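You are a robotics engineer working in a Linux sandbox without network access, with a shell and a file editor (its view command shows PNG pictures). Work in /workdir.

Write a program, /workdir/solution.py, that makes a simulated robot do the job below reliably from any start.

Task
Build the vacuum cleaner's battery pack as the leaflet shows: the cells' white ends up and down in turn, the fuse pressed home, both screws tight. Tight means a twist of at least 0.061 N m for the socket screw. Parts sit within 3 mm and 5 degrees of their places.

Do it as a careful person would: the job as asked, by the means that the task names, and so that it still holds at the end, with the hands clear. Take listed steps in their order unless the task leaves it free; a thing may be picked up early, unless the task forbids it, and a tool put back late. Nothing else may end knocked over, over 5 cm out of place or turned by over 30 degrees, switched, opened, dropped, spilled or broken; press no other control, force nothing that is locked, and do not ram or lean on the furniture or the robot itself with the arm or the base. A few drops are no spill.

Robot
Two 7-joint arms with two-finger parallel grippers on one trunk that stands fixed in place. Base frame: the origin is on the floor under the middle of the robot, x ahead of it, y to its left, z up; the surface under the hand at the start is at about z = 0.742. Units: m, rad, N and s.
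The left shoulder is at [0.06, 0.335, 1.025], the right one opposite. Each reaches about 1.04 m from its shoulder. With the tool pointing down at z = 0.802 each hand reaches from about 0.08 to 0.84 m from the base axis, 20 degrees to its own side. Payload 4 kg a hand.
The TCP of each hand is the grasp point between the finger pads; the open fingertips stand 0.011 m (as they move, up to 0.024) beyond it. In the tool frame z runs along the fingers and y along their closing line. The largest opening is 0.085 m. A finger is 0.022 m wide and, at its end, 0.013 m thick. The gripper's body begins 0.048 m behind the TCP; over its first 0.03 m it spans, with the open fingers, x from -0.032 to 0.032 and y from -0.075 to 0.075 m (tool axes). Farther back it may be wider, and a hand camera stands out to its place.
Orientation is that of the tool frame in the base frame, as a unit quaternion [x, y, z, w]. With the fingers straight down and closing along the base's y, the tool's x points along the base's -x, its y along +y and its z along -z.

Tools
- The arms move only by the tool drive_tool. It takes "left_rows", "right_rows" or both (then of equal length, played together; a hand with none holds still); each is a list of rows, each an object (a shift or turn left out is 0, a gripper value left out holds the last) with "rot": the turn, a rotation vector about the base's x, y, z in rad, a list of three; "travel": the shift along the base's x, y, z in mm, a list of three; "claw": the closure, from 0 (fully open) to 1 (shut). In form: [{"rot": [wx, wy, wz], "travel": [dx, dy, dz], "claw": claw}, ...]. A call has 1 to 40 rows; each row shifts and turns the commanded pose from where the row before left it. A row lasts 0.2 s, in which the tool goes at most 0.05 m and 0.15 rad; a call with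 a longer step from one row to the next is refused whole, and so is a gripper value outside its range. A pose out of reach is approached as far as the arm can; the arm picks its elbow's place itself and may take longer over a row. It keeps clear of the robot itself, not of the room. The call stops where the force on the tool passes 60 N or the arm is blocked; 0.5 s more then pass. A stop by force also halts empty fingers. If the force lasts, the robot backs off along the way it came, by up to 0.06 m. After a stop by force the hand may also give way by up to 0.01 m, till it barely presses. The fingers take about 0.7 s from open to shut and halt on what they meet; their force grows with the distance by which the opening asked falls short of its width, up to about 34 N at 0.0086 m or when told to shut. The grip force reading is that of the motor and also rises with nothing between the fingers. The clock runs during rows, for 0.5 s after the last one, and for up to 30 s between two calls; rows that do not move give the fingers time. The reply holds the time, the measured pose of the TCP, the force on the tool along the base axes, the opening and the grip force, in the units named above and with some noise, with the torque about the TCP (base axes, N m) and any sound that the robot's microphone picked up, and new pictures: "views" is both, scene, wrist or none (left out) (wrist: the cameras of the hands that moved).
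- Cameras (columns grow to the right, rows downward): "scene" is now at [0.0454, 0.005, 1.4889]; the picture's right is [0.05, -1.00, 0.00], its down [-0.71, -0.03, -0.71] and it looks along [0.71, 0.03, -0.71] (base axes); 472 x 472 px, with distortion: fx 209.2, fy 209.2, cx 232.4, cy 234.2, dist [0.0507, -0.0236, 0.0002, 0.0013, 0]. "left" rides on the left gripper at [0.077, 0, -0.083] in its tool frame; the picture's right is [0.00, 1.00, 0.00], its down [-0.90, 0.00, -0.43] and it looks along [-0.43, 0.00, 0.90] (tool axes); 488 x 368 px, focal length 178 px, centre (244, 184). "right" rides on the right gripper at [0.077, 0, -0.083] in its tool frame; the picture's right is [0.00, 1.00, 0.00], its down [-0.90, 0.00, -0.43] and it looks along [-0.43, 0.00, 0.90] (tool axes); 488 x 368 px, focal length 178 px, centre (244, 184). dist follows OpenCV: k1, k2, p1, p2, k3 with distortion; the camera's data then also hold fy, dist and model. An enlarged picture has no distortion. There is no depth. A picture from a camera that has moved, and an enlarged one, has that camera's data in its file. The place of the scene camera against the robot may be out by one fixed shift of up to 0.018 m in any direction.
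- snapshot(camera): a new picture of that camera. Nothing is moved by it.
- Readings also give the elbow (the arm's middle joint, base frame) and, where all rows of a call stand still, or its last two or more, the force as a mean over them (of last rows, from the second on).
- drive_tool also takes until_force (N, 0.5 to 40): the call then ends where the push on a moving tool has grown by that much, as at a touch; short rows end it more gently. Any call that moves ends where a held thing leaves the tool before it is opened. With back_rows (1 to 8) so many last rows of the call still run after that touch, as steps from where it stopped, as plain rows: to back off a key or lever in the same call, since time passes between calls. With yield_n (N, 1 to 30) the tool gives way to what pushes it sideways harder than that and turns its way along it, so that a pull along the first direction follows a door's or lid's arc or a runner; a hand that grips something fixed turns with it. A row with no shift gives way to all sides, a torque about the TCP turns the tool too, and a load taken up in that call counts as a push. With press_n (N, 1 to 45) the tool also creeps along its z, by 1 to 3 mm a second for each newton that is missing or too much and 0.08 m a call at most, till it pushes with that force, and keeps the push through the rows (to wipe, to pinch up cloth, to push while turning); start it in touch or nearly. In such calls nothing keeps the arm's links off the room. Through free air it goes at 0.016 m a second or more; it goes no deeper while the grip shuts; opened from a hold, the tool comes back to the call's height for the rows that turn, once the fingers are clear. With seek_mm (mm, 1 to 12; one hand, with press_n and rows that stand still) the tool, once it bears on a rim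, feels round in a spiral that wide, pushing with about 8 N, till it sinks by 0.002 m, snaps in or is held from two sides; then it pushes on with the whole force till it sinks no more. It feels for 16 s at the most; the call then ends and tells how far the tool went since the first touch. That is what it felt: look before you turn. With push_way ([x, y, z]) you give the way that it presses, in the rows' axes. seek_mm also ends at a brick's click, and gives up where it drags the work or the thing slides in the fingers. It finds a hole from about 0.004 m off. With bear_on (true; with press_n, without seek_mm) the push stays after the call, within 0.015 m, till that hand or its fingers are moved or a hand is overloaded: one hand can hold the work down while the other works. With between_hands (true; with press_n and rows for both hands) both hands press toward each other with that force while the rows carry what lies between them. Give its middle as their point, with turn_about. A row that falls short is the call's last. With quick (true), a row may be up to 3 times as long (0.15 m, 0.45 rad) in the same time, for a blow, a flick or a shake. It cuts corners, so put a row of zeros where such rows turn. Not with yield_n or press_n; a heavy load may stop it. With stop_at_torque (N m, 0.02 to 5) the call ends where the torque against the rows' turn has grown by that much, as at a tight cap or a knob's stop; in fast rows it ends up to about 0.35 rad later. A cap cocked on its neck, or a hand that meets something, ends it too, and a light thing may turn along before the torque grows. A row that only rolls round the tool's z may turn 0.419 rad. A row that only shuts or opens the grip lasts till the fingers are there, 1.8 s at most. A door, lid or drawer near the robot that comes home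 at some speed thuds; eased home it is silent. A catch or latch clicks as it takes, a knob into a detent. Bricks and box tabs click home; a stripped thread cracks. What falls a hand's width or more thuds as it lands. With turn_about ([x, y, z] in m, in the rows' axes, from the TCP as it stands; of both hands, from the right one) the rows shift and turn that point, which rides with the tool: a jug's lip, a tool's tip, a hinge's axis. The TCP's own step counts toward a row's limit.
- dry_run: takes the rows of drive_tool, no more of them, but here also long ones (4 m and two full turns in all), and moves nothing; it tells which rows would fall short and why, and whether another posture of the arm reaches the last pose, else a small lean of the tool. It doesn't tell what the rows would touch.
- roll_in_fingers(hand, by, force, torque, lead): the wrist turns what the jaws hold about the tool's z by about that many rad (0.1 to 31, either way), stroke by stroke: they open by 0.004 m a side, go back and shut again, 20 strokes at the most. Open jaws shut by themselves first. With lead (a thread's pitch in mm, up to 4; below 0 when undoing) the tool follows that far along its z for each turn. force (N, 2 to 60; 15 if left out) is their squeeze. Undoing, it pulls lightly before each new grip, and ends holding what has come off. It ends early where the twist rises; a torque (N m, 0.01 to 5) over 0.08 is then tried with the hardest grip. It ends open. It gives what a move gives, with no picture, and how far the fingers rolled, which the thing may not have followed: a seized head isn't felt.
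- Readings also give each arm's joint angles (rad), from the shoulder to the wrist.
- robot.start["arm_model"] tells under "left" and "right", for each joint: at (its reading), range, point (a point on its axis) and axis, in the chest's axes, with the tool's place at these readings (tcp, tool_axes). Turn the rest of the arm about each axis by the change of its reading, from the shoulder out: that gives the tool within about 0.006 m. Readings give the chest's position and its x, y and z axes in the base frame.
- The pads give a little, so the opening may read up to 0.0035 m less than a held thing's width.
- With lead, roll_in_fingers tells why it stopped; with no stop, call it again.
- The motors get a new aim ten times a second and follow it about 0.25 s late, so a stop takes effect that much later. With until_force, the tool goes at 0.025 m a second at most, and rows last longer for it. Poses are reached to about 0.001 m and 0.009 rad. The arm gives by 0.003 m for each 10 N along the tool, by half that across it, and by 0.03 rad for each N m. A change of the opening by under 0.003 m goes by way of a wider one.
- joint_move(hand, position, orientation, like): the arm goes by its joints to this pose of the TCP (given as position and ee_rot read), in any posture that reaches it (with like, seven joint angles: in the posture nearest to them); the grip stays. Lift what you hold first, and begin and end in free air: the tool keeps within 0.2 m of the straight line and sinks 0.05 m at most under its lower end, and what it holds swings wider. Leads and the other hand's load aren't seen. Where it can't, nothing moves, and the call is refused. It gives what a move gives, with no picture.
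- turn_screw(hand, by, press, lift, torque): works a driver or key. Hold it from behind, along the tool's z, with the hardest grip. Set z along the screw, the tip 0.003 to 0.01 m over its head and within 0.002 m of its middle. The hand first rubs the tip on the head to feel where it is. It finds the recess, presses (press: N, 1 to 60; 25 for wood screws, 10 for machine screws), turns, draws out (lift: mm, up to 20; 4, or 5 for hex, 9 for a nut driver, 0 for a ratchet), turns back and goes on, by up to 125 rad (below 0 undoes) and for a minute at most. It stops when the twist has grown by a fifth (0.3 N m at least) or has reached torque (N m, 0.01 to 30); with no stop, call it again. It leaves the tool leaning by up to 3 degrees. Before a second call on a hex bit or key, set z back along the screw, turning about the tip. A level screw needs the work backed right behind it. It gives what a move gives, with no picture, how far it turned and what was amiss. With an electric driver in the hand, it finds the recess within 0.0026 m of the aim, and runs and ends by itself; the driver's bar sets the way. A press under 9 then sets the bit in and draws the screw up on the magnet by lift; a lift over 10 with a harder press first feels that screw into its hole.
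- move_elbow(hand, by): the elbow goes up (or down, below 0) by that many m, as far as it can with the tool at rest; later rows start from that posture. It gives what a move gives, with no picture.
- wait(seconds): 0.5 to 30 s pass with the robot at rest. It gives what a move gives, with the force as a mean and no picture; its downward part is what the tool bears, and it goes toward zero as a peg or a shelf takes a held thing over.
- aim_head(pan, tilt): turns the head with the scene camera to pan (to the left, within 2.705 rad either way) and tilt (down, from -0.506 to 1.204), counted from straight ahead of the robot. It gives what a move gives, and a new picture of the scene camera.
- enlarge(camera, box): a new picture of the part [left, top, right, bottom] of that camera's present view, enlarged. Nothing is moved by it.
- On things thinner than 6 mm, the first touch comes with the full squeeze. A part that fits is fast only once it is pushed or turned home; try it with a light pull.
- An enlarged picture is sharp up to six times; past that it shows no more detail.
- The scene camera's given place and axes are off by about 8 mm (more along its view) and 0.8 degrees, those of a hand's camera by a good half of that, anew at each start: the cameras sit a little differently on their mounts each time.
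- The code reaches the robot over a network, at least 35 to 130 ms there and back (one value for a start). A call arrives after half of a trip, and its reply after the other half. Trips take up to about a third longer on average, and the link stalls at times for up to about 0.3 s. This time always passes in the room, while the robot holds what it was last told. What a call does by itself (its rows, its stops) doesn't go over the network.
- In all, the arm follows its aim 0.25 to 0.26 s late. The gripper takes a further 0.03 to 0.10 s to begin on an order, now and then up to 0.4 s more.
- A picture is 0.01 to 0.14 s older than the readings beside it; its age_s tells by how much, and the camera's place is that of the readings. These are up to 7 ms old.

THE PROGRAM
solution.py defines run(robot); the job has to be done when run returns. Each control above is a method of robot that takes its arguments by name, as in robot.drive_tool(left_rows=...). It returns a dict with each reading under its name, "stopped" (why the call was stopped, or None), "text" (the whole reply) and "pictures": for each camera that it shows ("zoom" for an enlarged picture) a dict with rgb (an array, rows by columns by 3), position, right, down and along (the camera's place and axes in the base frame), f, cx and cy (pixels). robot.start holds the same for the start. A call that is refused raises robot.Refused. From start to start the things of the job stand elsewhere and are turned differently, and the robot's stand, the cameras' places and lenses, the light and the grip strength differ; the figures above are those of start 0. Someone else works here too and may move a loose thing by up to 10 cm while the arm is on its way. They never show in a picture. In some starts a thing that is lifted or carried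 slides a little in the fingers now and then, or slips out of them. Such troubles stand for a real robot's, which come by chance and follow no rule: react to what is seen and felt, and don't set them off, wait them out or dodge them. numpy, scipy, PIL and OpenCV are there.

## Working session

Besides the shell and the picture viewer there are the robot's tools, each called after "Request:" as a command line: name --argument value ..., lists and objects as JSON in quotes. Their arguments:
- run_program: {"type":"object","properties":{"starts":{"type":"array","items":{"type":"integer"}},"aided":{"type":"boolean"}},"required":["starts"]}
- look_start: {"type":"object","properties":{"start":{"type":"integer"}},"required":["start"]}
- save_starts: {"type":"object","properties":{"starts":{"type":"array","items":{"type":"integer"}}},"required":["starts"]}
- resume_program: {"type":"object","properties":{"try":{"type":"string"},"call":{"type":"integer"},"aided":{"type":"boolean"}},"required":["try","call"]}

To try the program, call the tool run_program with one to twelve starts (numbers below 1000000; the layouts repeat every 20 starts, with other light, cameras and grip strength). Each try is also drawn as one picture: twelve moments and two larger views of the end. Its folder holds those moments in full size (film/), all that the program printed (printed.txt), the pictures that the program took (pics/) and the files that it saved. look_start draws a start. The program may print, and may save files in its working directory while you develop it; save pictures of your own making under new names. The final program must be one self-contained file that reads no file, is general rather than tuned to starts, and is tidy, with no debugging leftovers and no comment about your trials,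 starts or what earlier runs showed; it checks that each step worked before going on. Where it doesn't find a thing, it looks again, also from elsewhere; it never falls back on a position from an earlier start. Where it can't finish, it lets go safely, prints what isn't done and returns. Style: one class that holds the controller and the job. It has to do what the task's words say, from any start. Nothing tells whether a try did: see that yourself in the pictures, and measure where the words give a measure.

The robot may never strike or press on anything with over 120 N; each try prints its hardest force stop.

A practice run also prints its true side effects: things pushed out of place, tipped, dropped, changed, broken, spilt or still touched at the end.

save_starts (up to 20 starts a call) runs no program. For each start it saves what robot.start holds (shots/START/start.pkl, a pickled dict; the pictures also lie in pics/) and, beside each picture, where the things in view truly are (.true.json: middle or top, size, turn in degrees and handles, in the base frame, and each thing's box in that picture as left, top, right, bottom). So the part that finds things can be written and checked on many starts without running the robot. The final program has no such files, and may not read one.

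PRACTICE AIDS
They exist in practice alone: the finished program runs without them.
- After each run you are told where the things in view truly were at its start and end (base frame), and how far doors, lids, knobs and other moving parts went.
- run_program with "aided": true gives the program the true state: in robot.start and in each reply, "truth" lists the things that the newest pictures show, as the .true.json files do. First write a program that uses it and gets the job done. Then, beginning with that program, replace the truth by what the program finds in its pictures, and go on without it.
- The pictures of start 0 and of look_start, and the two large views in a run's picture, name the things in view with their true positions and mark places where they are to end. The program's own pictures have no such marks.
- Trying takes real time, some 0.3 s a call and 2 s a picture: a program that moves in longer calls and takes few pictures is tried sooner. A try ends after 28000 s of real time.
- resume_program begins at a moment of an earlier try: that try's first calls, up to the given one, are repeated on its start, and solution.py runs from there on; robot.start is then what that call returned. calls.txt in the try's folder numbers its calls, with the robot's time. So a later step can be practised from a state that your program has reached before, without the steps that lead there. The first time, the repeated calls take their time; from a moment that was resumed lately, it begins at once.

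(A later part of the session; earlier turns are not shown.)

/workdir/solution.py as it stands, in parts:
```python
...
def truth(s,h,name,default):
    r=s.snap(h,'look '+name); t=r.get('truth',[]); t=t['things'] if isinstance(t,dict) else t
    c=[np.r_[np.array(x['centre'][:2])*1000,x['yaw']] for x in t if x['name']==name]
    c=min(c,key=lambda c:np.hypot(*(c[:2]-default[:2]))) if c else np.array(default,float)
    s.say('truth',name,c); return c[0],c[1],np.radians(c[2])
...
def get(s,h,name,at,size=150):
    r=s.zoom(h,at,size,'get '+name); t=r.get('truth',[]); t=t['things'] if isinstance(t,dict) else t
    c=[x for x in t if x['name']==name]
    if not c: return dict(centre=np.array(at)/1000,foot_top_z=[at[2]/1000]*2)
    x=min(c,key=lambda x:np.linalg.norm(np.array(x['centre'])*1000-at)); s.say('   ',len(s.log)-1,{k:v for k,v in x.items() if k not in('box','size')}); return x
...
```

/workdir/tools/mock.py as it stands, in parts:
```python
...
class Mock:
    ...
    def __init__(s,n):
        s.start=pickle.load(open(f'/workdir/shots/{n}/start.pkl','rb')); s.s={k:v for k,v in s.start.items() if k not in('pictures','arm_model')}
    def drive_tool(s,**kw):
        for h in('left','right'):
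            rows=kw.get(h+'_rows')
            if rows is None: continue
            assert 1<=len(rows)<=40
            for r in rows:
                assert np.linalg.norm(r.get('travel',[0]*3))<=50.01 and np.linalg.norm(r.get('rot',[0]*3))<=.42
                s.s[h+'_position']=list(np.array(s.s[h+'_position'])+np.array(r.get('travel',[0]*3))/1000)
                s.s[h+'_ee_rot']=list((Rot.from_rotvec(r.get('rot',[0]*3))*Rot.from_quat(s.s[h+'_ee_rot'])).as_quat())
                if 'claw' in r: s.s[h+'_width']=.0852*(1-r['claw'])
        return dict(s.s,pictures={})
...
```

View /workdir/tmp/a.png

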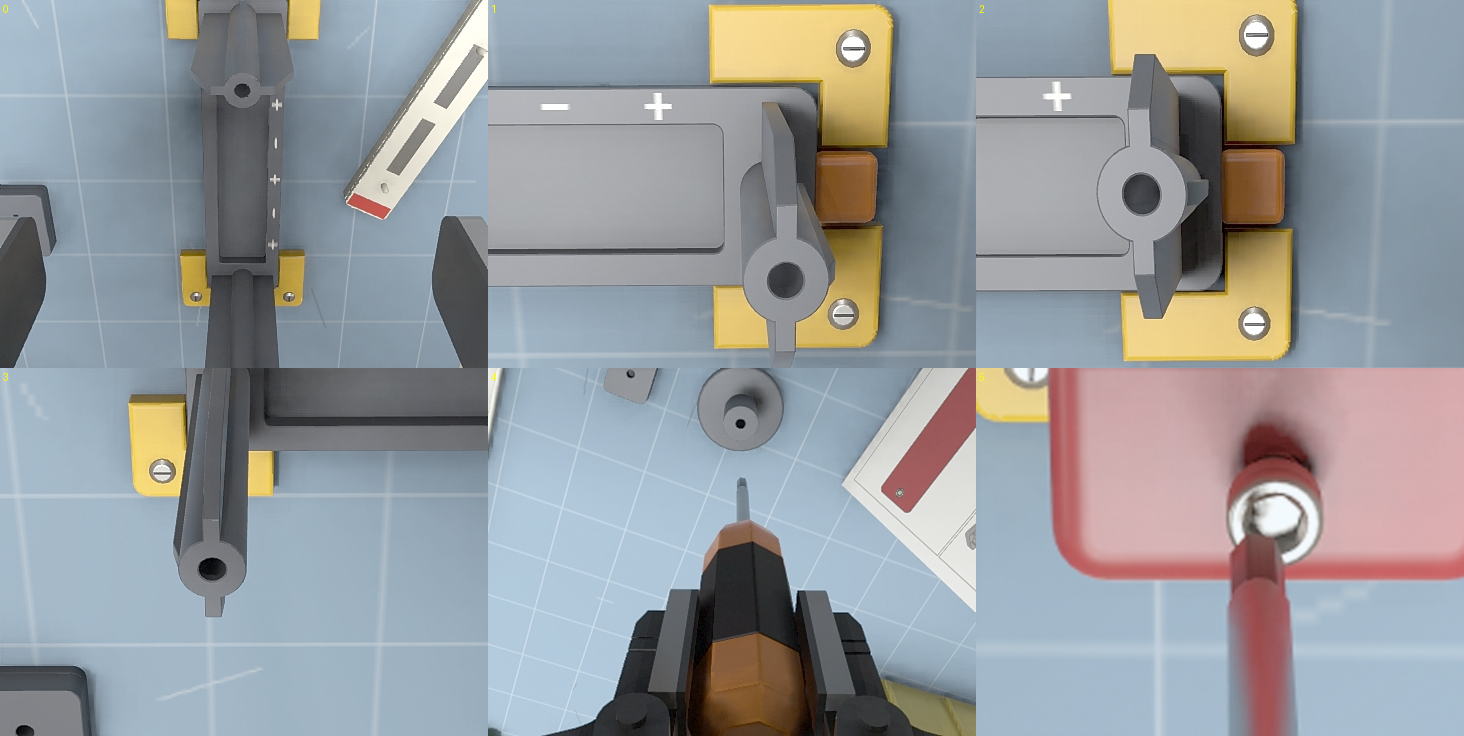

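```bash
mkdir -p /workdir/src && cd /workdir && cat > src/a_head.py <<'EOF'
"""Builds the vacuum cleaner's battery pack with two arms.

Lengths are in mm and heights count from the work mat. Poses are 4 x 4 matrices.
A part's own frame has x along its length and z up, with the origin under its middle.
"""
import itertools
import math
from types import SimpleNamespace

import cv2
import numpy as np
from numpy.linalg import inv, norm
from scipy.optimize import least_squares
from scipy.spatial.transform import Rotation

PI = math.pi
HANDS = ('left', 'right')
OTHER = {'left': 'right', 'right': 'left'}
SIDE = {'left': 1, 'right': -1}
Setback = RuntimeError


def shift(x=0.0, y=0.0, z=0.0):
    pose = np.eye(4)
    pose[:3, 3] = x, y, z
    return pose


def turn(x=0.0, y=0.0, z=0.0):
    pose = np.eye(4)
    pose[:3, :3] = Rotation.from_rotvec([x, y, z]).as_matrix()
    return pose


def carry(pose, points):
    """The points, given in the frame of the pose, in the frame that the pose is given in."""
    return np.asarray(points, float) @ pose[:3, :3].T + pose[:3, 3]


def step_between(start, goal):
    """The shift and the rotation vector that lead from one pose to another."""
    return goal[:3, 3] - start[:3, 3], Rotation.from_matrix(goal[:3, :3] @ start[:3, :3].T).as_rotvec()


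def turned_in_place(pose, rotation):
    return shift(*pose[:3, 3]) @ turn(*rotation) @ shift(*-pose[:3, 3]) @ pose


def wrap(angle):
    return (angle + PI) % (2 * PI) - PI


def unit(vectors):
    return vectors / (norm(vectors, axis=-1, keepdims=True) + 1e-12)


def swing(source, target):
    """The shortest rotation vector that turns one direction into another."""
    axis = np.cross(source, target)
    return unit(axis) * math.atan2(norm(axis), np.dot(source, target))


def tip_length(opening):
    """How far the fingertips stand beyond the TCP."""
    return 24 - (opening / 2 - 5) ** 2 / 108


def solid(paint, size, low, high, at=(0, 0), top=None, radius=0.0, facets=3):
    """An upright convex body: a box of a size (length, width) or a round one of a diameter.

    It may taper to another size at its top. It keeps its face planes, and points along its edges
    with their directions and the normals of the two faces that meet there.
    """
    rings = []
    for measure, height in ((size, low), (size if top is None else top, high)):
        round_body = np.isscalar(measure)
        half = np.broadcast_to(measure, 2) / 2
        corner = half[0] if round_body else radius
        count = 2 * facets if round_body else facets if radius else 1
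        angles = (np.arange(4 * count) + 0.5) * PI / 2 / count
        ways = np.stack([np.cos(angles), np.sin(angles)], 1)
        ring = at + np.sign(ways) * (half - corner) + ways * corner / math.cos(PI / 4 / count)
        rings.append(np.column_stack([ring, np.full(len(ring), height)]))
    bottom, crown = rings
    walls = unit(np.cross(np.roll(bottom, -1, 0) - bottom, crown - bottom))
    up = np.tile([0.0, 0.0, 1.0], (len(walls), 1))
    starts = np.vstack([bottom, crown, bottom])
    runs = np.vstack([np.roll(bottom, -1, 0), np.roll(crown, -1, 0), crown]) - starts
    faces = np.stack([np.vstack([walls] * 3), np.vstack([-up, up, np.roll(walls, 1, 0)])], 1)
    lengths = norm(runs, axis=1)
    counts = np.round(lengths / (0.4 + 0.012 * max(np.max(size), high - low))).astype(int)
    counts[:2 * len(walls)] = np.maximum(counts[:2 * len(walls)], 1)
    edge = np.repeat(np.arange(len(runs)), counts)
    share = np.concatenate([(np.arange(n) + 0.5) / n for n in counts if n])
    return SimpleNamespace(
        paint=paint, corners=np.vstack(rings), normals=np.vstack([walls, [[0, 0, -1], [0, 0, 1]]]),
        offsets=np.r_[(walls * bottom).sum(1), -low, high],
        points=starts[edge] + share[:, None] * runs[edge], directions=unit(runs)[edge], faces=faces[edge])


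def mark(paint, size, height, at=(0, 0), **shape):
    """A flat patch, or the mouth of a hole, that shows on a level face."""
    return solid(paint, size, height - 0.03, height + 0.03, at, **shape)


def cast(solids, origins, directions):
    """For each ray, the index of the first solid that it meets (-1 if none) and how far along."""
    first, reach = np.full(len(directions), -1), np.full(len(directions), np.inf)
    for index, body in enumerate(solids):
        rate = directions @ body.normals.T + 1e-12
        along = (body.offsets - origins @ body.normals.T) / rate
        enter = np.where(rate < 0, along, -np.inf).max(1)
        hit = (enter < np.where(rate > 0, along, np.inf).min(1)) & (enter < reach) & (enter > 0)
        first[hit], reach[hit] = index, enter[hit]
    return first, reach


def sample(image, pixels):
    """The image at these pixels (an array with two leading axes); zero outside of it."""
    pixels = pixels.astype(np.float32)
    return cv2.remap(image, pixels[..., 0], pixels[..., 1], cv2.INTER_LINEAR)


DOWN = turn(y=PI)
CAMERA_MOUNT = shift(77, 0, -83.3) @ turn(y=-0.4444) @ turn(z=PI / 2)
FOCAL_LENGTH = 178.5
PICTURE_SIZE = np.array([488, 368])
CLEAR_OF_FINGERS = [101, 0, 387, 215]
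FULL_OPENING = 85.2
WRIST_LENGTH = 310
GRID_PITCH = 50
EOF
cat > src/c_motion.py <<'EOF'


class BatteryPackJob:
    """Controls the robot through the whole job."""

    def __init__(self, robot):
        self.robot = robot
        self.readings = dict(robot.start)
        self.origin = np.array([0.0, 0.0, 742.0])
        self.mounts = {hand: CAMERA_MOUNT for hand in HANDS}
        self.reading_errors = {hand: [] for hand in HANDS}
        self.mat_colours = {}
        self.places = {}
        self.held = {}

    # ---- moving the arms ----

    def send(self, control, **arguments):
        reply = getattr(self.robot, control)(**arguments)
        self.readings.update(reply)
        stop = reply['stopped'] or ''
        if any(words in stop for words in ('left the tool', 'passed its limit', 'was blocked')):
            raise Setback(stop)
        return reply

    def pose(self, hand):
        error = np.median(self.reading_errors[hand] or [np.zeros(3)], axis=0)
        pose = shift(*np.array(self.readings[hand + '_position']) * 1000 - error - self.origin)
        pose[:3, :3] = Rotation.from_quat(self.readings[hand + '_ee_rot']).as_matrix()
        return pose

    def opening(self, hand):
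        return self.readings[hand + '_width'] * 1000

    def shoulder(self, hand):
        return np.array([60, 335 * SIDE[hand], 1025]) - self.origin

    def bearing(self, hand, point):
        """The direction in which a point lies from a shoulder."""
        x, y = np.asarray(point)[:2] - self.shoulder(hand)[:2]
        return math.atan2(y, x)

    def stretch(self, hand, pose):
        return norm(carry(pose, [0, 0, -WRIST_LENGTH]) - self.shoulder(hand))

    @staticmethod
    def lean_and_yaw(pose):
        lean = swing([0, 0, -1], pose[:3, 2])
        upright = turn(*-lean) @ pose
        return lean, math.atan2(-upright[1, 0], -upright[0, 0])

    def twist(self, hand, pose):
        """How far the wrist is rolled from the middle of its range at this pose."""
        return wrap(self.lean_and_yaw(pose)[1] - self.bearing(hand, pose[:3, 3]) - PI)

    def hand_at(self, hand, point, twist=0.0):
        return shift(*point) @ turn(z=self.bearing(hand, point) + PI + twist) @ DOWN

    def within_reach(self, hand, pose):
        """The pose, leaned about the TCP as far as the arm needs to get there."""
        bearing = self.bearing(hand, pose[:3, 3])
        outward = np.array([math.sin(bearing), -math.cos(bearing), 0]) * 0.02
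        for _ in range(30):
            stretch = self.stretch(hand, pose)
            if 265 < stretch < 722:
                break
            pose = turned_in_place(pose, outward if stretch > 500 else -outward)
        return pose

    def drive(self, paths, step=45, opening=None, **options):
        """Leads the hands through their lists of poses; gives the reason for a stop."""
        rows = {hand: [] for hand in paths}
        for hand, path in paths.items():
            for start, goal in zip([self.pose(hand)] + path, path):
                travel, rotation = step_between(start, goal)
                count = math.ceil(max(norm(travel) / step, norm(rotation) / 0.145, 1e-6))
                rows[hand] += [{'travel': (travel / count).tolist(), 'rot': (rotation / count).tolist()}] * count
            if opening is not None:
                rows[hand][0] = dict(rows[hand][0], claw=max(0.0, 1 - opening / FULL_OPENING))
        length = max(map(len, rows.values()))
        for first in range(0, length, 40):
            part = {hand + '_rows': (rows[hand] + [{}] * length)[first:min(first + 40, length)] for hand in rows}
            stop = self.send('drive_tool', **part, **options)['stopped']
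            if stop:
                return stop
        return None

    def move(self, hand, *path, **options):
        return self.drive({hand: list(path)}, **options)

    def settle(self, hand, goal, tolerance=0.4):
        """Takes out what the friction in the joints has left of the way to the goal."""
        for _ in range(4):
            pose = self.pose(hand)
            travel, rotation = step_between(pose, goal)
            if norm(travel) < tolerance and norm(rotation) < tolerance / 50:
                return
            self.move(hand, shift(*travel * 0.8) @ turned_in_place(pose, rotation * 0.8))
        if norm(step_between(self.pose(hand), goal)[0]) > 4:
            raise Setback(f'the {hand} hand does not get to its place')

    def set_opening(self, hand, opening):
        self.send('drive_tool', **{hand + '_rows': [{'claw': max(0.0, 1 - opening / FULL_OPENING)}]})

    def route(self, hand, goal, height):
        """Poses that lead up to a height, across and to the goal, with the wrist within its range."""
        start = self.pose(hand)
        (lean, yaw), goal_lean = self.lean_and_yaw(start), self.lean_and_yaw(goal)[0]
        roll = -SIDE[hand] * self.readings[hand + '_joint angles'][6]
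        twist = roll + wrap(self.twist(hand, start) - roll)
        sweep = self.twist(hand, goal) - twist + self.bearing(hand, goal[:3, 3]) - self.bearing(hand, start[:3, 3])
        ends = [np.r_[pose[:2, 3], max(pose[2, 3], height)] for pose in (start, goal)]
        path = []
        for share in np.linspace(0, 1, 2 + int(max(abs(sweep) / 0.58, norm(ends[1] - ends[0]) / 180))):
            pose = shift(*ends[0] + share * (ends[1] - ends[0])) @ turn(*lean + share * (goal_lean - lean))
            path.append(self.within_reach(hand, pose @ turn(z=yaw + share * sweep) @ DOWN))
        return path[int(start[2, 3] > height):] + [goal] * int(not np.allclose(path[-1], goal))

    def untangle(self, hand):
        """Brings an arm that stands in an unusual posture into the one that the routes count on."""
        usual = np.array([0.0, 0.3, 0.0, 1.5, 0.0, 1.3, 0.0])
        if np.abs(self.readings[hand + '_joint angles'] - usual)[:6].max() > 1.7:
            pose = self.hand_at(hand, [400, 335 * SIDE[hand], 380])
            self.move(hand, shift(*pose[:3, 3] - self.pose(hand)[:3, 3]) @ self.pose(hand))
            self.send('joint_move', hand=hand, position=((pose[:3, 3] + self.origin) / 1000).tolist(),
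                      orientation=Rotation.from_matrix(pose[:3, :3]).as_quat().tolist(), like=usual.tolist())
EOF
cat > exp/collect.py <<'EOF'

import pickle
def run(robot):
    j=BatteryPackJob(robot); log=[]; known={}
    def note(r):
        t=r.get('truth',[]); t=t['things'] if isinstance(t,dict) else t
        for x in t:
            c=np.array(x['centre'])*1000-[0,0,742]; l=known.setdefault(x['name'],[])
            if all(norm(c-o)>15 for o in l): l.append(c)
    def pic(h,box,tag):
        r=j.send('enlarge',camera=h,box=[int(b) for b in box]); note(r); log.append((tag,h,dict(j.readings)))
    try:
        note(robot.start); log.append(('start','',dict(robot.start)))
        b=known['pack base'][0]-[0,7,0]
        for h in HANDS: j.untangle(h)
        for tw in (-2.25,-.75,.75,2.25):
            j.drive({h:j.route(h,j.within_reach(h,j.hand_at(h,[b[0]+50,b[1]+205*SIDE[h],250],tw*SIDE[h])@turn(y=-.26)),250) for h in HANDS})
            for h in HANDS: pic(h,CLEAR_OF_FINGERS,'survey')
        cur=None
        for name,size in (('lower cell carrier',190),('upper cell carrier',190),('protection board',170),('pack hood',260),('pack base',260),('pack fuse',70),('socket screw',70),('hex screwdriver',200),('pack cell',160)):
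            for c in list(known.get(name,[]))[:2 if name=='socket screw' else 1]:
                h='left' if c[1]>b[1]-30 else 'right'
                if h!=cur:
                    o=OTHER[h]; j.move(o,*j.route(o,j.hand_at(o,[330,480*SIDE[o],280]),250)); cur=h
                P=j.hand_at(h,[c[0],c[1],max(185,c[2]*2+70)])
                for dy in(-40,40):
                    Q=j.within_reach(h,P@shift(-45,dy,0))
                    j.move(h,*j.route(h,Q,185))
                    q=carry(inv(j.pose(h)@CAMERA_MOUNT),c); uv=PICTURE_SIZE/2+FOCAL_LENGTH*q[:2]/q[2]; k=max(41,FOCAL_LENGTH*size/q[2]/2*1.2)*np.array([1,.754])
                    uv=np.clip(uv,k,PICTURE_SIZE-k); pic(h,np.r_[uv-k,uv+k],name)
    except Exception:
        import traceback; traceback.print_exc()
    pickle.dump(log,open('log.pkl','wb'))
EOF
cat src/a_head.py src/c_motion.py exp/collect.py > solution.py
python - <<'EOF'
import re
s=open('/workdir/tools/mock.py').read()
s=s.replace("s.s={k:v","s.start['truth']=__import__('json').load(open(f'/workdir/shots/{n}/pics/000_scene.true.json'))['things']; s.s={k:v")
s=s.replace("if 'claw' in r:","s.s[h+'_joint angles']=list(s.s[h+'_joint angles'][:6])+[s.s[h+'_joint angles'][6]-(1 if h=='left' else -1)*r.get('rot',[0]*3)[2]]\n                if 'claw' in r:")
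open('/workdir/tools/mock.py','w').write(s)
EOF
python tools/mock.py 8; python tools/mock.py 11; python - <<'EOF'
import sys; sys.path.insert(0,'/workdir')
exec(open('/workdir/src/a_head.py').read())
print(CAMERA_MOUNT.round(3))
EOF
```

```text
mock ok
mock ok
[[  0.     -0.903  -0.43   77.   ]
 [  1.      0.      0.      0.   ]
 [  0.     -0.43    0.903 -83.3  ]
 [  0.      0.      0.      1.   ]]
Traceback (most recent call last):
  File "solution.py", line 271, in run
    b=known['pack base'][0]-[0,7,0]
      ~~~~~^^^^^^^^^^^^^
KeyError: 'pack base'
```

```bash
cd /workdir && python - <<'EOF'
import pickle,json,glob,numpy as np
T={}
for n in range(20):
    s=pickle.load(open(f'shots/{n}/start.pkl','rb'))
    d=glob.glob(f'runs/00[45]_start{n}')[0]; L=pickle.load(open(d+'/log.pkl','rb')); seen={}
    ths=[t for c in('scene','left','right') for t in json.load(open(f'shots/{n}/pics/000_{c}.true.json'))['things']]
    cams=[c for c in('scene','left','right') if any(t['name']=='pack base' for t in json.load(open(f'shots/{n}/pics/000_{c}.true.json'))['things'])]
    for e in L: ths+=e[2]['truth'] if isinstance(e[2]['truth'],list) else e[2]['truth']['things']
    for t in ths:
        l=seen.setdefault(t['name'],[])
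        if all(np.linalg.norm(np.subtract(t['centre'],o['centre']))>.012 for o in l): l.append(t)
    T[n]=dict(key=s['left_position'],things=seen)
    print(n,cams,{k[:9]:len(v) for k,v in seen.items() if k in('pack base','socket screw','pack fuse','pack cell','lower cell carrier','upper cell carrier','protection board','pack hood','hex screwdriver')}.values())
pickle.dump(T,open('tmp/truth.pkl','wb'))
EOF
python - <<'EOF'
s=open('/workdir/exp/collect.py').read()
s=s.replace("        note(robot.start);","        T=pickle.load(open('/workdir/tmp/truth.pkl','rb')); T=min(T.values(),key=lambda t:norm(np.subtract(t['key'],robot.start['left_position']))); note({'truth':[x for l in T['things'].values() for x in l]})\n        note(robot.start);")
open('/workdir/exp/collect.py','w').write(s)
EOF
cat src/a_head.py src/c_motion.py exp/collect.py > solution.py; python tools/mock.py 11
```

```text
0 ['scene', 'left', 'right'] dict_values([1, 6, 1, 1, 1, 1, 1, 1, 2])
1 ['scene', 'left', 'right'] dict_values([1, 6, 1, 1, 1, 1, 1, 1, 2])
2 ['scene', 'left', 'right'] dict_values([1, 6, 1, 1, 1, 1, 2, 1, 1])
3 ['scene', 'left', 'right'] dict_values([1, 6, 1, 1, 1, 1, 2, 1, 1])
4 [] dict_values([1, 6, 1, 1, 1, 1, 2, 1])
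5 ['scene', 'left', 'right'] dict_values([1, 6, 1, 1, 1, 1, 2, 1, 1])
6 [] dict_values([1, 6, 1, 1, 1, 1, 2, 1])
7 ['scene', 'left', 'right'] dict_values([1, 6, 1, 1, 1, 1, 2, 1, 1])
8 ['scene', 'left', 'right'] dict_values([1, 6, 1, 1, 1, 1, 2, 1, 1])
9 ['scene', 'left', 'right'] dict_values([1, 6, 1, 1, 1, 1, 1, 1, 2])
10 [] dict_values([1, 6, 1, 1, 1, 1, 2, 1])
11 [] dict_values([1, 6, 1, 1, 1, 1, 2, 1])
12 [] dict_values([1, 6, 1, 1, 1, 1, 2, 1])
13 [] dict_values([1, 6, 1, 1, 1, 1, 2, 1])
14 ['scene', 'left', 'right'] dict_values([1, 6, 1, 1, 1, 1, 1, 1, 2])
15 ['scene', 'left', 'right'] dict_values([1, 6, 1, 1, 1, 1, 2, 1, 1])
16 ['scene', 'left', 'right'] dict_values([1, 6, 1, 1, 1, 1, 1, 1, 2])
17 [] dict_values([1, 6, 1, 1, 1, 1, 2, 1])
18 [] dict_values([1, 6, 1, 1, 1, 1, 2, 1])
19 ['scene', 'left', 'right'] dict_values([1, 6, 1, 1, 1, 1, 2, 1, 1])
mock ok
Traceback (most recent call last):
  File "solution.py", line 272, in run
    b=known['pack base'][0]-[0,7,0]
      ~~~~~^^^^^^^^^^^^^
KeyError: 'pack base'
```

Request:
run_program --starts '[0,1,2,3,4,5,6,7,8,9,10,11]' --aided true

```text
start 0: the program ran to its end; ended at 74 s after 56 calls; force stops 0; side effects: none; picture: runs/016_start0/film.png
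truly, at the start (base frame, m): lower cell carrier middle [0.44, 0.271, 0.748], turned -112.0 degrees; pack cell middle [0.55, -0.12, 0.755], turned -86.0 degrees; pack cell middle [0.552, -0.153, 0.755], turned -86.0 degrees; pack cell middle [0.554, -0.186, 0.755], turned -86.0 degrees; pack cell middle [0.557, -0.219, 0.755], turned -86.0 degrees; pack cell middle [0.559, -0.252, 0.755], turned -86.0 degrees; pack cell middle [0.561, -0.285, 0.755], turned -86.0 degrees; upper cell carrier middle [0.515, 0.274, 0.75], turned -94.0 degrees; protection board middle [0.612, 0.341, 0.756], turned -34.0 degrees; pack hood middle [0.745, 0.303, 0.787], turned 74.0 degrees; pack fuse middle [0.742, -0.047, 0.744], turned 105.0 degrees; hex screwdriver middle [0.704, -0.202, 0.823], turned -101.0 degrees; new cell tray middle [0.556, -0.203, 0.747], turned -86.0 degrees; screwdriver stand middle [0.704, -0.203, 0.765], turned -101.0 degrees; screw block middle [0.655, -0.095, 0.748], turned -90.0 degrees; pack base middle [0.545, 0.062, 0.79], turned -90.0 degrees
truly, at the end (base frame, m): lower cell carrier middle [0.44, 0.271, 0.748], turned -112.0 degrees; pack cell middle [0.55, -0.12, 0.755], turned -86.0 degrees; pack cell middle [0.552, -0.153, 0.755], turned -86.0 degrees; pack cell middle [0.554, -0.186, 0.755], turned -86.0 degrees; pack cell middle [0.557, -0.219, 0.755], turned -86.0 degrees; pack cell middle [0.559, -0.252, 0.755], turned -86.0 degrees; pack cell middle [0.561, -0.285, 0.755], turned -86.0 degrees; upper cell carrier middle [0.515, 0.274, 0.75], turned -94.0 degrees; protection board middle [0.612, 0.341, 0.756], turned -34.0 degrees; pack hood middle [0.745, 0.303, 0.787], turned 74.0 degrees; new cell tray middle [0.556, -0.203, 0.747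], turned -86.0 degrees; hex screwdriver middle [0.704, -0.202, 0.823], turned -101.0 degrees; screw block middle [0.655, -0.095, 0.748], turned -90.0 degrees; screwdriver stand middle [0.704, -0.203, 0.765], turned -101.0 degrees; pack base middle [0.545, 0.062, 0.79], turned -90.0 degrees; fuse block middle [0.665, 0.095, 0.747], turned -90.0 degrees

start 1: the program ran to its end; ended at 68 s after 56 calls; force stops 0; side effects: none; picture: runs/016_start1/film.png
truly, at the start (base frame, m): lower cell carrier middle [0.646, 0.372, 0.748], turned -33.0 degrees; pack cell middle [0.49, -0.138, 0.755], turned -81.0 degrees; pack cell middle [0.495, -0.17, 0.755], turned -81.0 degrees; pack cell middle [0.5, -0.203, 0.755], turned -81.0 degrees; pack cell middle [0.505, -0.235, 0.755], turned -81.0 degrees; pack cell middle [0.51, -0.268, 0.755], turned -81.0 degrees; pack cell middle [0.516, -0.301, 0.755], turned -81.0 degrees; upper cell carrier middle [0.46, 0.29, 0.75], turned 94.0 degrees; protection board middle [0.639, 0.174, 0.747], turned 84.0 degrees; pack hood middle [0.723, 0.201, 0.787], turned 78.0 degrees; pack fuse middle [0.63, -0.052, 0.744], turned -121.0 degrees; new cell tray middle [0.503, -0.219, 0.747], turned -81.0 degrees; pack base middle [0.545, 0.012, 0.79], turned -90.0 degrees; hex screwdriver middle [0.67, -0.263, 0.823], turned -78.0 degrees; screw block middle [0.655, -0.145, 0.748], turned -90.0 degrees; board rest middle [0.6, 0.245, 0.748], turned -90.0 degrees
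truly, at the end (base frame, m): lower cell carrier middle [0.646, 0.372, 0.748], turned -33.0 degrees; pack cell middle [0.49, -0.138, 0.755], turned -81.0 degrees; pack cell middle [0.495, -0.17, 0.755], turned -81.0 degrees; pack cell middle [0.5, -0.203, 0.755], turned -81.0 degrees; pack cell middle [0.505, -0.235, 0.755], turned -81.0 degrees; pack cell middle [0.51, -0.268, 0.755], turned -81.0 degrees; pack cell middle [0.516, -0.301, 0.755], turned -81.0 degrees; upper cell carrier middle [0.46, 0.29, 0.75], turned 94.0 degrees; protection board middle [0.639, 0.174, 0.747], turned 84.0 degrees; pack hood middle [0.723, 0.201, 0.787], turned 78.0 degrees; pack fuse middle [0.63, -0.052, 0.744], turned -121.0 degrees; socket screw middle [0.466, 0.111, 0.752], turned -21.0 degrees; new cell tray middle [0.503, -0.219, 0.747], turned -81.0 degrees; hex screwdriver middle [0.67, -0.263, 0.823], turned -78.0 degrees; screw block middle [0.655, -0.145, 0.748], turned -90.0 degrees; pack base middle [0.545, 0.012, 0.79], turned -90.0 degrees

start 2: the program ran to its end; ended at 70 s after 56 calls; force stops 0; side effects: none; picture: runs/016_start2/film.png
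truly, at the start (base frame, m): lower cell carrier middle [0.356, -0.003, 0.748], turned -47.0 degrees; pack cell middle [0.378, -0.151, 0.755], turned -96.0 degrees; pack cell middle [0.375, -0.184, 0.755], turned -96.0 degrees; pack cell middle [0.372, -0.217, 0.755], turned -96.0 degrees; pack cell middle [0.368, -0.249, 0.755], turned -96.0 degrees; pack cell middle [0.365, -0.282, 0.755], turned -96.0 degrees; pack cell middle [0.361, -0.315, 0.755], turned -96.0 degrees; upper cell carrier middle [0.352, 0.144, 0.75], turned -108.0 degrees; protection board middle [0.582, -0.042, 0.747], turned 137.0 degrees; pack hood middle [0.579, 0.196, 0.787], turned -72.0 degrees; pack fuse middle [0.585, 0.346, 0.744], turned -95.0 degrees; socket screw middle [0.49, 0.031, 0.752], turned 172.0 degrees; hex screwdriver middle [0.639, -0.142, 0.823], turned -78.0 degrees; pack base middle [0.445, 0.012, 0.79], turned -90.0 degrees; screw block middle [0.555, -0.145, 0.748], turned -90.0 degrees; new cell tray middle [0.37, -0.233, 0.747], turned -96.0 degrees
truly, at the end (base frame, m): lower cell carrier middle [0.356, -0.003, 0.748], turned -47.0 degrees; pack cell middle [0.378, -0.151, 0.755], turned -96.0 degrees; pack cell middle [0.375, -0.184, 0.755], turned -96.0 degrees; pack cell middle [0.372, -0.217, 0.755], turned -96.0 degrees; pack cell middle [0.368, -0.249, 0.755], turned -96.0 degrees; pack cell middle [0.365, -0.282, 0.755], turned -96.0 degrees; pack cell middle [0.361, -0.315, 0.755], turned -96.0 degrees; upper cell carrier middle [0.352, 0.144, 0.75], turned -108.0 degrees; protection board middle [0.582, -0.042, 0.747], turned 137.0 degrees; pack hood middle [0.579, 0.196, 0.787], turned -72.0 degrees; pack fuse middle [0.585, 0.346, 0.744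], turned -95.0 degrees; new cell tray middle [0.37, -0.233, 0.747], turned -96.0 degrees; screw block middle [0.555, -0.145, 0.748], turned -90.0 degrees; pack base middle [0.445, 0.012, 0.79], turned -90.0 degrees; hex screwdriver middle [0.639, -0.142, 0.823], turned -78.0 degrees; screwdriver stand middle [0.64, -0.143, 0.765], turned -78.0 degrees

start 3: the program ran to its end; ended at 76 s after 56 calls; force stops 0; side effects: none; picture: runs/016_start3/film.png
truly, at the start (base frame, m): lower cell carrier middle [0.394, 0.405, 0.748], turned -131.0 degrees; pack cell middle [0.432, -0.083, 0.755], turned -101.0 degrees; pack cell middle [0.426, -0.116, 0.755], turned -101.0 degrees; pack cell middle [0.42, -0.148, 0.755], turned -101.0 degrees; pack cell middle [0.414, -0.181, 0.755], turned -101.0 degrees; pack cell middle [0.408, -0.213, 0.755], turned -101.0 degrees; pack cell middle [0.402, -0.246, 0.755], turned -101.0 degrees; upper cell carrier middle [0.374, 0.108, 0.75], turned 83.0 degrees; protection board middle [0.382, 0.286, 0.747], turned 10.0 degrees; pack hood middle [0.559, 0.437, 0.787], turned 95.0 degrees; pack fuse middle [0.66, 0.137, 0.744], turned -127.0 degrees; socket screw middle [0.606, 0.008, 0.752], turned -33.0 degrees; socket screw middle [0.546, 0.092, 0.752], turned -80.0 degrees; board rest middle [0.5, 0.345, 0.748], turned -90.0 degrees; fuse block middle [0.565, 0.145, 0.747], turned -90.0 degrees; pack base middle [0.445, 0.112, 0.79], turned -90.0 degrees
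truly, at the end (base frame, m): lower cell carrier middle [0.394, 0.405, 0.748], turned -131.0 degrees; pack cell middle [0.432, -0.083, 0.755], turned -101.0 degrees; pack cell middle [0.426, -0.116, 0.755], turned -101.0 degrees; pack cell middle [0.42, -0.148, 0.755], turned -101.0 degrees; pack cell middle [0.414, -0.181, 0.755], turned -101.0 degrees; pack cell middle [0.408, -0.213, 0.755], turned -101.0 degrees; pack cell middle [0.402, -0.246, 0.755], turned -101.0 degrees; upper cell carrier middle [0.374, 0.108, 0.75], turned 83.0 degrees; protection board middle [0.382, 0.286, 0.747], turned 10.0 degrees; pack hood middle [0.559, 0.437, 0.787], turned 95.0 degrees; pack fuse middle [0.66, 0.137, 0.744], turned -127.0 degrees; socket screw middle [0.606, 0.008, 0.752], turned -33.0 degrees; socket screw middle [0.546, 0.092, 0.752], turned -80.0 degrees; new cell tray middle [0.417, -0.164, 0.747], turned -101.0 degrees; hex screwdriver middle [0.604, -0.12, 0.823], turned -88.0 degrees; screw block middle [0.555, -0.045, 0.748], turned -90.0 degrees

start 4: the program ran to its end; ended at 0 s after 0 calls; force stops 0; side effects: none; picture: runs/016_start4/film.png
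truly, at the start (base frame, m): lower cell carrier middle [0.299, 0.193, 0.748], turned -101.0 degrees; pack cell middle [0.323, -0.133, 0.755], turned -70.0 degrees; pack cell middle [0.335, -0.164, 0.755], turned -70.0 degrees; pack cell middle [0.346, -0.195, 0.755], turned -70.0 degrees; pack cell middle [0.358, -0.226, 0.755], turned -70.0 degrees; pack cell middle [0.369, -0.257, 0.755], turned -70.0 degrees; pack cell middle [0.38, -0.288, 0.755], turned -70.0 degrees; upper cell carrier middle [0.358, 0.242, 0.75], turned -93.0 degrees; protection board middle [0.557, 0.109, 0.758], turned -122.0 degrees; pack hood middle [0.564, 0.307, 0.787], turned -98.0 degrees; pack fuse middle [0.333, 0.043, 0.744], turned -84.0 degrees; socket screw middle [0.494, 0.065, 0.752], turned -63.0 degrees; hex screwdriver middle [0.564, -0.214, 0.823], turned -95.0 degrees; screwdriver stand middle [0.564, -0.215, 0.765], turned -95.0 degrees; screw block middle [0.505, -0.095, 0.748], turned -90.0 degrees; new cell tray middle [0.352, -0.211, 0.747], turned -70.0 degrees
truly, at the end (base frame, m): lower cell carrier middle [0.299, 0.193, 0.748], turned -101.0 degrees; pack cell middle [0.323, -0.133, 0.755], turned -70.0 degrees; pack cell middle [0.335, -0.164, 0.755], turned -70.0 degrees; pack cell middle [0.346, -0.195, 0.755], turned -70.0 degrees; pack cell middle [0.358, -0.226, 0.755], turned -70.0 degrees; pack cell middle [0.369, -0.257, 0.755], turned -70.0 degrees; pack cell middle [0.38, -0.288, 0.755], turned -70.0 degrees; upper cell carrier middle [0.358, 0.242, 0.75], turned -93.0 degrees; protection board middle [0.557, 0.109, 0.758], turned -122.0 degrees; pack hood middle [0.564, 0.307, 0.787], turned -98.0 degrees; pack fuse middle [0.333, 0.043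, 0.744], turned -84.0 degrees; socket screw middle [0.494, 0.065, 0.752], turned -63.0 degrees; hex screwdriver middle [0.564, -0.214, 0.823], turned -95.0 degrees; screwdriver stand middle [0.564, -0.215, 0.765], turned -95.0 degrees; screw block middle [0.505, -0.095, 0.748], turned -90.0 degrees; new cell tray middle [0.352, -0.211, 0.747], turned -70.0 degrees
Traceback (most recent call last):
  File "solution.py", line 272, in run
    b=known['pack base'][0]-[0,7,0]
      ~~~~~^^^^^^^^^^^^^
KeyError: 'pack base'

start 5: the program ran to its end; ended at 52 s after 54 calls; force stops 0; side effects: none; picture: runs/016_start5/film.png
truly, at the start (base frame, m): lower cell carrier middle [0.311, 0.131, 0.748], turned -114.0 degrees; pack cell middle [0.358, -0.192, 0.755], turned -93.0 degrees; pack cell middle [0.357, -0.225, 0.755], turned -93.0 degrees; pack cell middle [0.355, -0.258, 0.755], turned -93.0 degrees; pack cell middle [0.354, -0.291, 0.755], turned -93.0 degrees; pack cell middle [0.352, -0.324, 0.755], turned -93.0 degrees; pack cell middle [0.351, -0.357, 0.755], turned -93.0 degrees; upper cell carrier middle [0.341, 0.288, 0.75], turned -46.0 degrees; protection board middle [0.404, 0.184, 0.747], turned 164.0 degrees; pack hood middle [0.525, 0.222, 0.787], turned 96.0 degrees; pack fuse middle [0.458, 0.107, 0.744], turned -99.0 degrees; socket screw middle [0.276, -0.287, 0.752], turned -158.0 degrees; hex screwdriver middle [0.558, -0.253, 0.823], turned -99.0 degrees; pack base middle [0.395, 0.012, 0.79], turned -90.0 degrees; fuse block middle [0.515, 0.045, 0.747], turned -90.0 degrees; screwdriver stand middle [0.558, -0.255, 0.765], turned -99.0 degrees
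truly, at the end (base frame, m): lower cell carrier middle [0.311, 0.131, 0.748], turned -114.0 degrees; pack cell middle [0.358, -0.192, 0.755], turned -93.0 degrees; pack cell middle [0.357, -0.225, 0.755], turned -93.0 degrees; pack cell middle [0.355, -0.258, 0.755], turned -93.0 degrees; pack cell middle [0.354, -0.291, 0.755], turned -93.0 degrees; pack cell middle [0.352, -0.324, 0.755], turned -93.0 degrees; pack cell middle [0.351, -0.357, 0.755], turned -93.0 degrees; upper cell carrier middle [0.341, 0.288, 0.75], turned -46.0 degrees; protection board middle [0.404, 0.184, 0.747], turned 164.0 degrees; pack hood middle [0.525, 0.222, 0.787], turned 96.0 degrees; pack fuse middle [0.458, 0.107, 0.744], turned -99.0 degrees; socket screw middle [0.276, -0.287, 0.752], turned -158.0 degrees; socket screw middle [0.497, -0.247, 0.752], turned 12.0 degrees; new cell tray middle [0.354, -0.274, 0.747], turned -93.0 degrees; hex screwdriver middle [0.558, -0.253, 0.823], turned -99.0 degrees; screw block middle [0.505, -0.145, 0.748], turned -90.0 degrees

start 6: the program ran to its end; ended at 0 s after 0 calls; force stops 0; side effects: none; picture: runs/016_start6/film.png
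truly, at the start (base frame, m): lower cell carrier middle [0.346, 0.356, 0.748], turned -99.0 degrees; pack cell middle [0.442, -0.035, 0.755], turned -96.0 degrees; pack cell middle [0.439, -0.067, 0.755], turned -96.0 degrees; pack cell middle [0.435, -0.1, 0.755], turned -96.0 degrees; pack cell middle [0.432, -0.133, 0.755], turned -96.0 degrees; pack cell middle [0.428, -0.166, 0.755], turned -96.0 degrees; pack cell middle [0.425, -0.199, 0.755], turned -96.0 degrees; upper cell carrier middle [0.512, 0.249, 0.75], turned -100.0 degrees; protection board middle [0.386, 0.382, 0.746], turned 81.0 degrees; pack hood middle [0.625, 0.387, 0.787], turned 87.0 degrees; pack fuse middle [0.648, 0.263, 0.744], turned 6.0 degrees; socket screw middle [0.374, 0.238, 0.752], turned -106.0 degrees; socket screw middle [0.348, 0.006, 0.752], turned -60.0 degrees; hex screwdriver middle [0.546, -0.119, 0.823], turned -67.0 degrees; board rest middle [0.5, 0.395, 0.748], turned -90.0 degrees; new cell tray middle [0.433, -0.117, 0.747], turned -96.0 degrees
truly, at the end (base frame, m): lower cell carrier middle [0.346, 0.356, 0.748], turned -99.0 degrees; pack cell middle [0.442, -0.035, 0.755], turned -96.0 degrees; pack cell middle [0.439, -0.067, 0.755], turned -96.0 degrees; pack cell middle [0.435, -0.1, 0.755], turned -96.0 degrees; pack cell middle [0.432, -0.133, 0.755], turned -96.0 degrees; pack cell middle [0.428, -0.166, 0.755], turned -96.0 degrees; pack cell middle [0.425, -0.199, 0.755], turned -96.0 degrees; upper cell carrier middle [0.512, 0.249, 0.75], turned -100.0 degrees; protection board middle [0.386, 0.382, 0.746], turned 81.0 degrees; pack hood middle [0.625, 0.387, 0.787], turned 87.0 degrees; pack fuse middle [0.648, 0.263, 0.744], turned 6.0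 degrees; socket screw middle [0.374, 0.238, 0.752], turned -106.0 degrees; socket screw middle [0.348, 0.006, 0.752], turned -60.0 degrees; hex screwdriver middle [0.546, -0.119, 0.823], turned -67.0 degrees; board rest middle [0.5, 0.395, 0.748], turned -90.0 degrees; new cell tray middle [0.433, -0.117, 0.747], turned -96.0 degrees
Traceback (most recent call last):
  File "solution.py", line 272, in run
    b=known['pack base'][0]-[0,7,0]
      ~~~~~^^^^^^^^^^^^^
KeyError: 'pack base'

start 7: the program ran to its end; ended at 59 s after 54 calls; force stops 0; side effects: none; picture: runs/016_start7/film.png
truly, at the start (base frame, m): lower cell carrier middle [0.366, 0.386, 0.748], turned -70.0 degrees; pack cell middle [0.373, -0.071, 0.755], turned -82.0 degrees; pack cell middle [0.377, -0.104, 0.755], turned -82.0 degrees; pack cell middle [0.382, -0.137, 0.755], turned -82.0 degrees; pack cell middle [0.386, -0.17, 0.755], turned -82.0 degrees; pack cell middle [0.39, -0.202, 0.755], turned -82.0 degrees; pack cell middle [0.395, -0.235, 0.755], turned -82.0 degrees; upper cell carrier middle [0.448, 0.306, 0.75], turned -93.0 degrees; protection board middle [0.36, 0.238, 0.747], turned -61.0 degrees; pack hood middle [0.625, 0.35, 0.787], turned 91.0 degrees; pack fuse middle [0.539, 0.423, 0.744], turned -161.0 degrees; socket screw middle [0.495, -0.116, 0.752], turned -2.0 degrees; hex screwdriver middle [0.552, -0.139, 0.823], turned -69.0 degrees; board rest middle [0.5, 0.345, 0.748], turned -90.0 degrees; pack base middle [0.445, 0.112, 0.79], turned -90.0 degrees; fuse block middle [0.565, 0.145, 0.747], turned -90.0 degrees
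truly, at the end (base frame, m): lower cell carrier middle [0.366, 0.386, 0.748], turned -70.0 degrees; pack cell middle [0.373, -0.071, 0.755], turned -82.0 degrees; pack cell middle [0.377, -0.104, 0.755], turned -82.0 degrees; pack cell middle [0.382, -0.137, 0.755], turned -82.0 degrees; pack cell middle [0.386, -0.17, 0.755], turned -82.0 degrees; pack cell middle [0.39, -0.202, 0.755], turned -82.0 degrees; pack cell middle [0.395, -0.235, 0.755], turned -82.0 degrees; upper cell carrier middle [0.448, 0.306, 0.75], turned -93.0 degrees; protection board middle [0.36, 0.238, 0.747], turned -61.0 degrees; pack hood middle [0.625, 0.35, 0.787], turned 91.0 degrees; pack fuse middle [0.539, 0.423, 0.744], turned -161.0 degrees; socket screw middle [0.495, -0.116, 0.752], turned -2.0 degrees; socket screw middle [0.601, -0.245, 0.752], turned 121.0 degrees; new cell tray middle [0.384, -0.153, 0.747], turned -82.0 degrees; hex screwdriver middle [0.552, -0.139, 0.823], turned -69.0 degrees; screwdriver stand middle [0.553, -0.14, 0.765], turned -69.0 degrees

start 8: the program ran to its end; ended at 59 s after 54 calls; force stops 0; side effects: none; picture: runs/016_start8/film.png
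truly, at the start (base frame, m): lower cell carrier middle [0.393, 0.296, 0.748], turned -91.0 degrees; pack cell middle [0.478, -0.152, 0.755], turned -90.0 degrees; pack cell middle [0.478, -0.185, 0.755], turned -90.0 degrees; pack cell middle [0.478, -0.218, 0.755], turned -90.0 degrees; pack cell middle [0.478, -0.251, 0.755], turned -90.0 degrees; pack cell middle [0.479, -0.284, 0.755], turned -90.0 degrees; pack cell middle [0.479, -0.317, 0.755], turned -90.0 degrees; upper cell carrier middle [0.402, 0.028, 0.75], turned -116.0 degrees; protection board middle [0.501, 0.288, 0.747], turned 96.0 degrees; pack hood middle [0.643, 0.309, 0.787], turned -81.0 degrees; pack fuse middle [0.676, 0.189, 0.744], turned 62.0 degrees; socket screw middle [0.392, -0.083, 0.752], turned 54.0 degrees; socket screw middle [0.432, -0.076, 0.752], turned 46.0 degrees; board rest middle [0.55, 0.295, 0.748], turned -90.0 degrees; pack base middle [0.495, 0.062, 0.79], turned -90.0 degrees; fuse block middle [0.615, 0.095, 0.747], turned -90.0 degrees
truly, at the end (base frame, m): lower cell carrier middle [0.393, 0.296, 0.748], turned -91.0 degrees; pack cell middle [0.478, -0.152, 0.755], turned -90.0 degrees; pack cell middle [0.478, -0.185, 0.755], turned -90.0 degrees; pack cell middle [0.478, -0.218, 0.755], turned -90.0 degrees; pack cell middle [0.478, -0.251, 0.755], turned -90.0 degrees; pack cell middle [0.479, -0.284, 0.755], turned -90.0 degrees; pack cell middle [0.479, -0.317, 0.755], turned -90.0 degrees; upper cell carrier middle [0.402, 0.028, 0.75], turned -116.0 degrees; protection board middle [0.501, 0.288, 0.747], turned 96.0 degrees; pack hood middle [0.643, 0.309, 0.787], turned -81.0 degrees; pack fuse middle [0.676, 0.189, 0.744], turned 62.0 degrees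; socket screw middle [0.392, -0.083, 0.752], turned 54.0 degrees; socket screw middle [0.432, -0.076, 0.752], turned 46.0 degrees; new cell tray middle [0.478, -0.234, 0.747], turned -90.0 degrees; screw block middle [0.605, -0.095, 0.748], turned -90.0 degrees; hex screwdriver middle [0.682, -0.105, 0.823], turned -77.0 degrees

start 9: the program ran to its end; ended at 57 s after 54 calls; force stops 0; side effects: none; picture: runs/016_start9/film.png
truly, at the start (base frame, m): lower cell carrier middle [0.495, 0.419, 0.748], turned 112.0 degrees; pack cell middle [0.555, -0.095, 0.755], turned -105.0 degrees; pack cell middle [0.547, -0.127, 0.755], turned -105.0 degrees; pack cell middle [0.538, -0.158, 0.755], turned -105.0 degrees; pack cell middle [0.53, -0.19, 0.755], turned -105.0 degrees; pack cell middle [0.521, -0.222, 0.755], turned -105.0 degrees; pack cell middle [0.513, -0.254, 0.755], turned -105.0 degrees; upper cell carrier middle [0.612, 0.193, 0.75], turned 94.0 degrees; protection board middle [0.699, 0.355, 0.747], turned -33.0 degrees; pack hood middle [0.468, 0.136, 0.787], turned -81.0 degrees; pack fuse middle [0.742, 0.032, 0.744], turned -54.0 degrees; hex screwdriver middle [0.662, -0.129, 0.823], turned -85.0 degrees; new cell tray middle [0.534, -0.174, 0.747], turned -105.0 degrees; board rest middle [0.6, 0.345, 0.748], turned -90.0 degrees; pack base middle [0.545, 0.112, 0.79], turned -90.0 degrees; screwdriver stand middle [0.663, -0.13, 0.765], turned -85.0 degrees
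truly, at the end (base frame, m): lower cell carrier middle [0.495, 0.419, 0.748], turned 112.0 degrees; pack cell middle [0.555, -0.095, 0.755], turned -105.0 degrees; pack cell middle [0.547, -0.127, 0.755], turned -105.0 degrees; pack cell middle [0.538, -0.158, 0.755], turned -105.0 degrees; pack cell middle [0.53, -0.19, 0.755], turned -105.0 degrees; pack cell middle [0.521, -0.222, 0.755], turned -105.0 degrees; pack cell middle [0.513, -0.254, 0.755], turned -105.0 degrees; upper cell carrier middle [0.612, 0.193, 0.75], turned 94.0 degrees; protection board middle [0.699, 0.355, 0.747], turned -33.0 degrees; pack hood middle [0.468, 0.136, 0.787], turned -81.0 degrees; socket screw middle [0.594, -0.037, 0.752], turned 162.0 degrees; socket screw middle [0.474, -0.003, 0.752], turned 93.0 degrees; hex screwdriver middle [0.662, -0.129, 0.823], turned -85.0 degrees; new cell tray middle [0.534, -0.174, 0.747], turned -105.0 degrees; screwdriver stand middle [0.663, -0.13, 0.765], turned -85.0 degrees; screw block middle [0.655, -0.045, 0.748], turned -90.0 degrees

start 10: the program ran to its end; ended at 0 s after 0 calls; force stops 0; side effects: none; picture: runs/016_start10/film.png
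truly, at the start (base frame, m): lower cell carrier middle [0.609, 0.147, 0.748], turned 78.0 degrees; pack cell middle [0.398, -0.184, 0.755], turned -85.0 degrees; pack cell middle [0.401, -0.217, 0.755], turned -85.0 degrees; pack cell middle [0.403, -0.25, 0.755], turned -85.0 degrees; pack cell middle [0.406, -0.283, 0.755], turned -85.0 degrees; pack cell middle [0.409, -0.316, 0.755], turned -85.0 degrees; pack cell middle [0.411, -0.349, 0.755], turned -85.0 degrees; upper cell carrier middle [0.292, 0.035, 0.75], turned -59.0 degrees; protection board middle [0.352, 0.181, 0.747], turned -177.0 degrees; pack hood middle [0.527, 0.184, 0.787], turned 88.0 degrees; pack fuse middle [0.569, -0.146, 0.744], turned -149.0 degrees; socket screw middle [0.317, -0.136, 0.752], turned -81.0 degrees; socket screw middle [0.498, -0.038, 0.752], turned -46.0 degrees; hex screwdriver middle [0.531, -0.251, 0.823], turned -92.0 degrees; screwdriver stand middle [0.532, -0.252, 0.765], turned -92.0 degrees; new cell tray middle [0.405, -0.266, 0.747], turned -85.0 degrees
truly, at the end (base frame, m): lower cell carrier middle [0.609, 0.147, 0.748], turned 78.0 degrees; pack cell middle [0.398, -0.184, 0.755], turned -85.0 degrees; pack cell middle [0.401, -0.217, 0.755], turned -85.0 degrees; pack cell middle [0.403, -0.25, 0.755], turned -85.0 degrees; pack cell middle [0.406, -0.283, 0.755], turned -85.0 degrees; pack cell middle [0.409, -0.316, 0.755], turned -85.0 degrees; pack cell middle [0.411, -0.349, 0.755], turned -85.0 degrees; upper cell carrier middle [0.292, 0.035, 0.75], turned -59.0 degrees; protection board middle [0.352, 0.181, 0.747], turned -177.0 degrees; pack hood middle [0.527, 0.184, 0.787], turned 88.0 degrees; pack fuse middle [0.569, -0.146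, 0.744], turned -149.0 degrees; socket screw middle [0.317, -0.136, 0.752], turned -81.0 degrees; socket screw middle [0.498, -0.038, 0.752], turned -46.0 degrees; hex screwdriver middle [0.531, -0.251, 0.823], turned -92.0 degrees; screwdriver stand middle [0.532, -0.252, 0.765], turned -92.0 degrees; new cell tray middle [0.405, -0.266, 0.747], turned -85.0 degrees
Traceback (most recent call last):
  File "solution.py", line 272, in run
    b=known['pack base'][0]-[0,7,0]
      ~~~~~^^^^^^^^^^^^^
KeyError: 'pack base'

start 11: the program ran to its end; ended at 0 s after 0 calls; force stops 0; side effects: none; picture: runs/016_start11/film.png
truly, at the start (base frame, m): lower cell carrier middle [0.312, 0.375, 0.748], turned 78.0 degrees; pack cell middle [0.316, -0.1, 0.755], turned -78.0 degrees; pack cell middle [0.322, -0.132, 0.755], turned -78.0 degrees; pack cell middle [0.329, -0.164, 0.755], turned -78.0 degrees; pack cell middle [0.336, -0.197, 0.755], turned -78.0 degrees; pack cell middle [0.342, -0.229, 0.755], turned -78.0 degrees; pack cell middle [0.349, -0.261, 0.755], turned -78.0 degrees; upper cell carrier middle [0.31, 0.19, 0.75], turned 84.0 degrees; protection board middle [0.325, 0.399, 0.76], turned 58.0 degrees; pack hood middle [0.551, 0.411, 0.787], turned -117.0 degrees; pack fuse middle [0.466, 0.152, 0.744], turned 33.0 degrees; socket screw middle [0.42, -0.159, 0.752], turned -69.0 degrees; hex screwdriver middle [0.514, -0.141, 0.823], turned -109.0 degrees; board rest middle [0.45, 0.345, 0.748], turned -90.0 degrees; screwdriver stand middle [0.514, -0.143, 0.765], turned -109.0 degrees; new cell tray middle [0.332, -0.18, 0.747], turned -78.0 degrees
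truly, at the end (base frame, m): lower cell carrier middle [0.312, 0.375, 0.748], turned 78.0 degrees; pack cell middle [0.316, -0.1, 0.755], turned -78.0 degrees; pack cell middle [0.322, -0.132, 0.755], turned -78.0 degrees; pack cell middle [0.329, -0.164, 0.755], turned -78.0 degrees; pack cell middle [0.336, -0.197, 0.755], turned -78.0 degrees; pack cell middle [0.342, -0.229, 0.755], turned -78.0 degrees; pack cell middle [0.349, -0.261, 0.755], turned -78.0 degrees; upper cell carrier middle [0.31, 0.19, 0.75], turned 84.0 degrees; protection board middle [0.325, 0.399, 0.76], turned 58.0 degrees; pack hood middle [0.551, 0.411, 0.787], turned -117.0 degrees; pack fuse middle [0.466, 0.152, 0.744], turned 33.0 degrees; socket screw middle [0.42, -0.159, 0.752], turned -69.0 degrees; hex screwdriver middle [0.514, -0.141, 0.823], turned -109.0 degrees; board rest middle [0.45, 0.345, 0.748], turned -90.0 degrees; screwdriver stand middle [0.514, -0.143, 0.765], turned -109.0 degrees; new cell tray middle [0.332, -0.18, 0.747], turned -78.0 degrees
Traceback (most recent call last):
  File "solution.py", line 272, in run
    b=known['pack base'][0]-[0,7,0]
      ~~~~~^^^^^^^^^^^^^
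KeyError: 'pack base'
```

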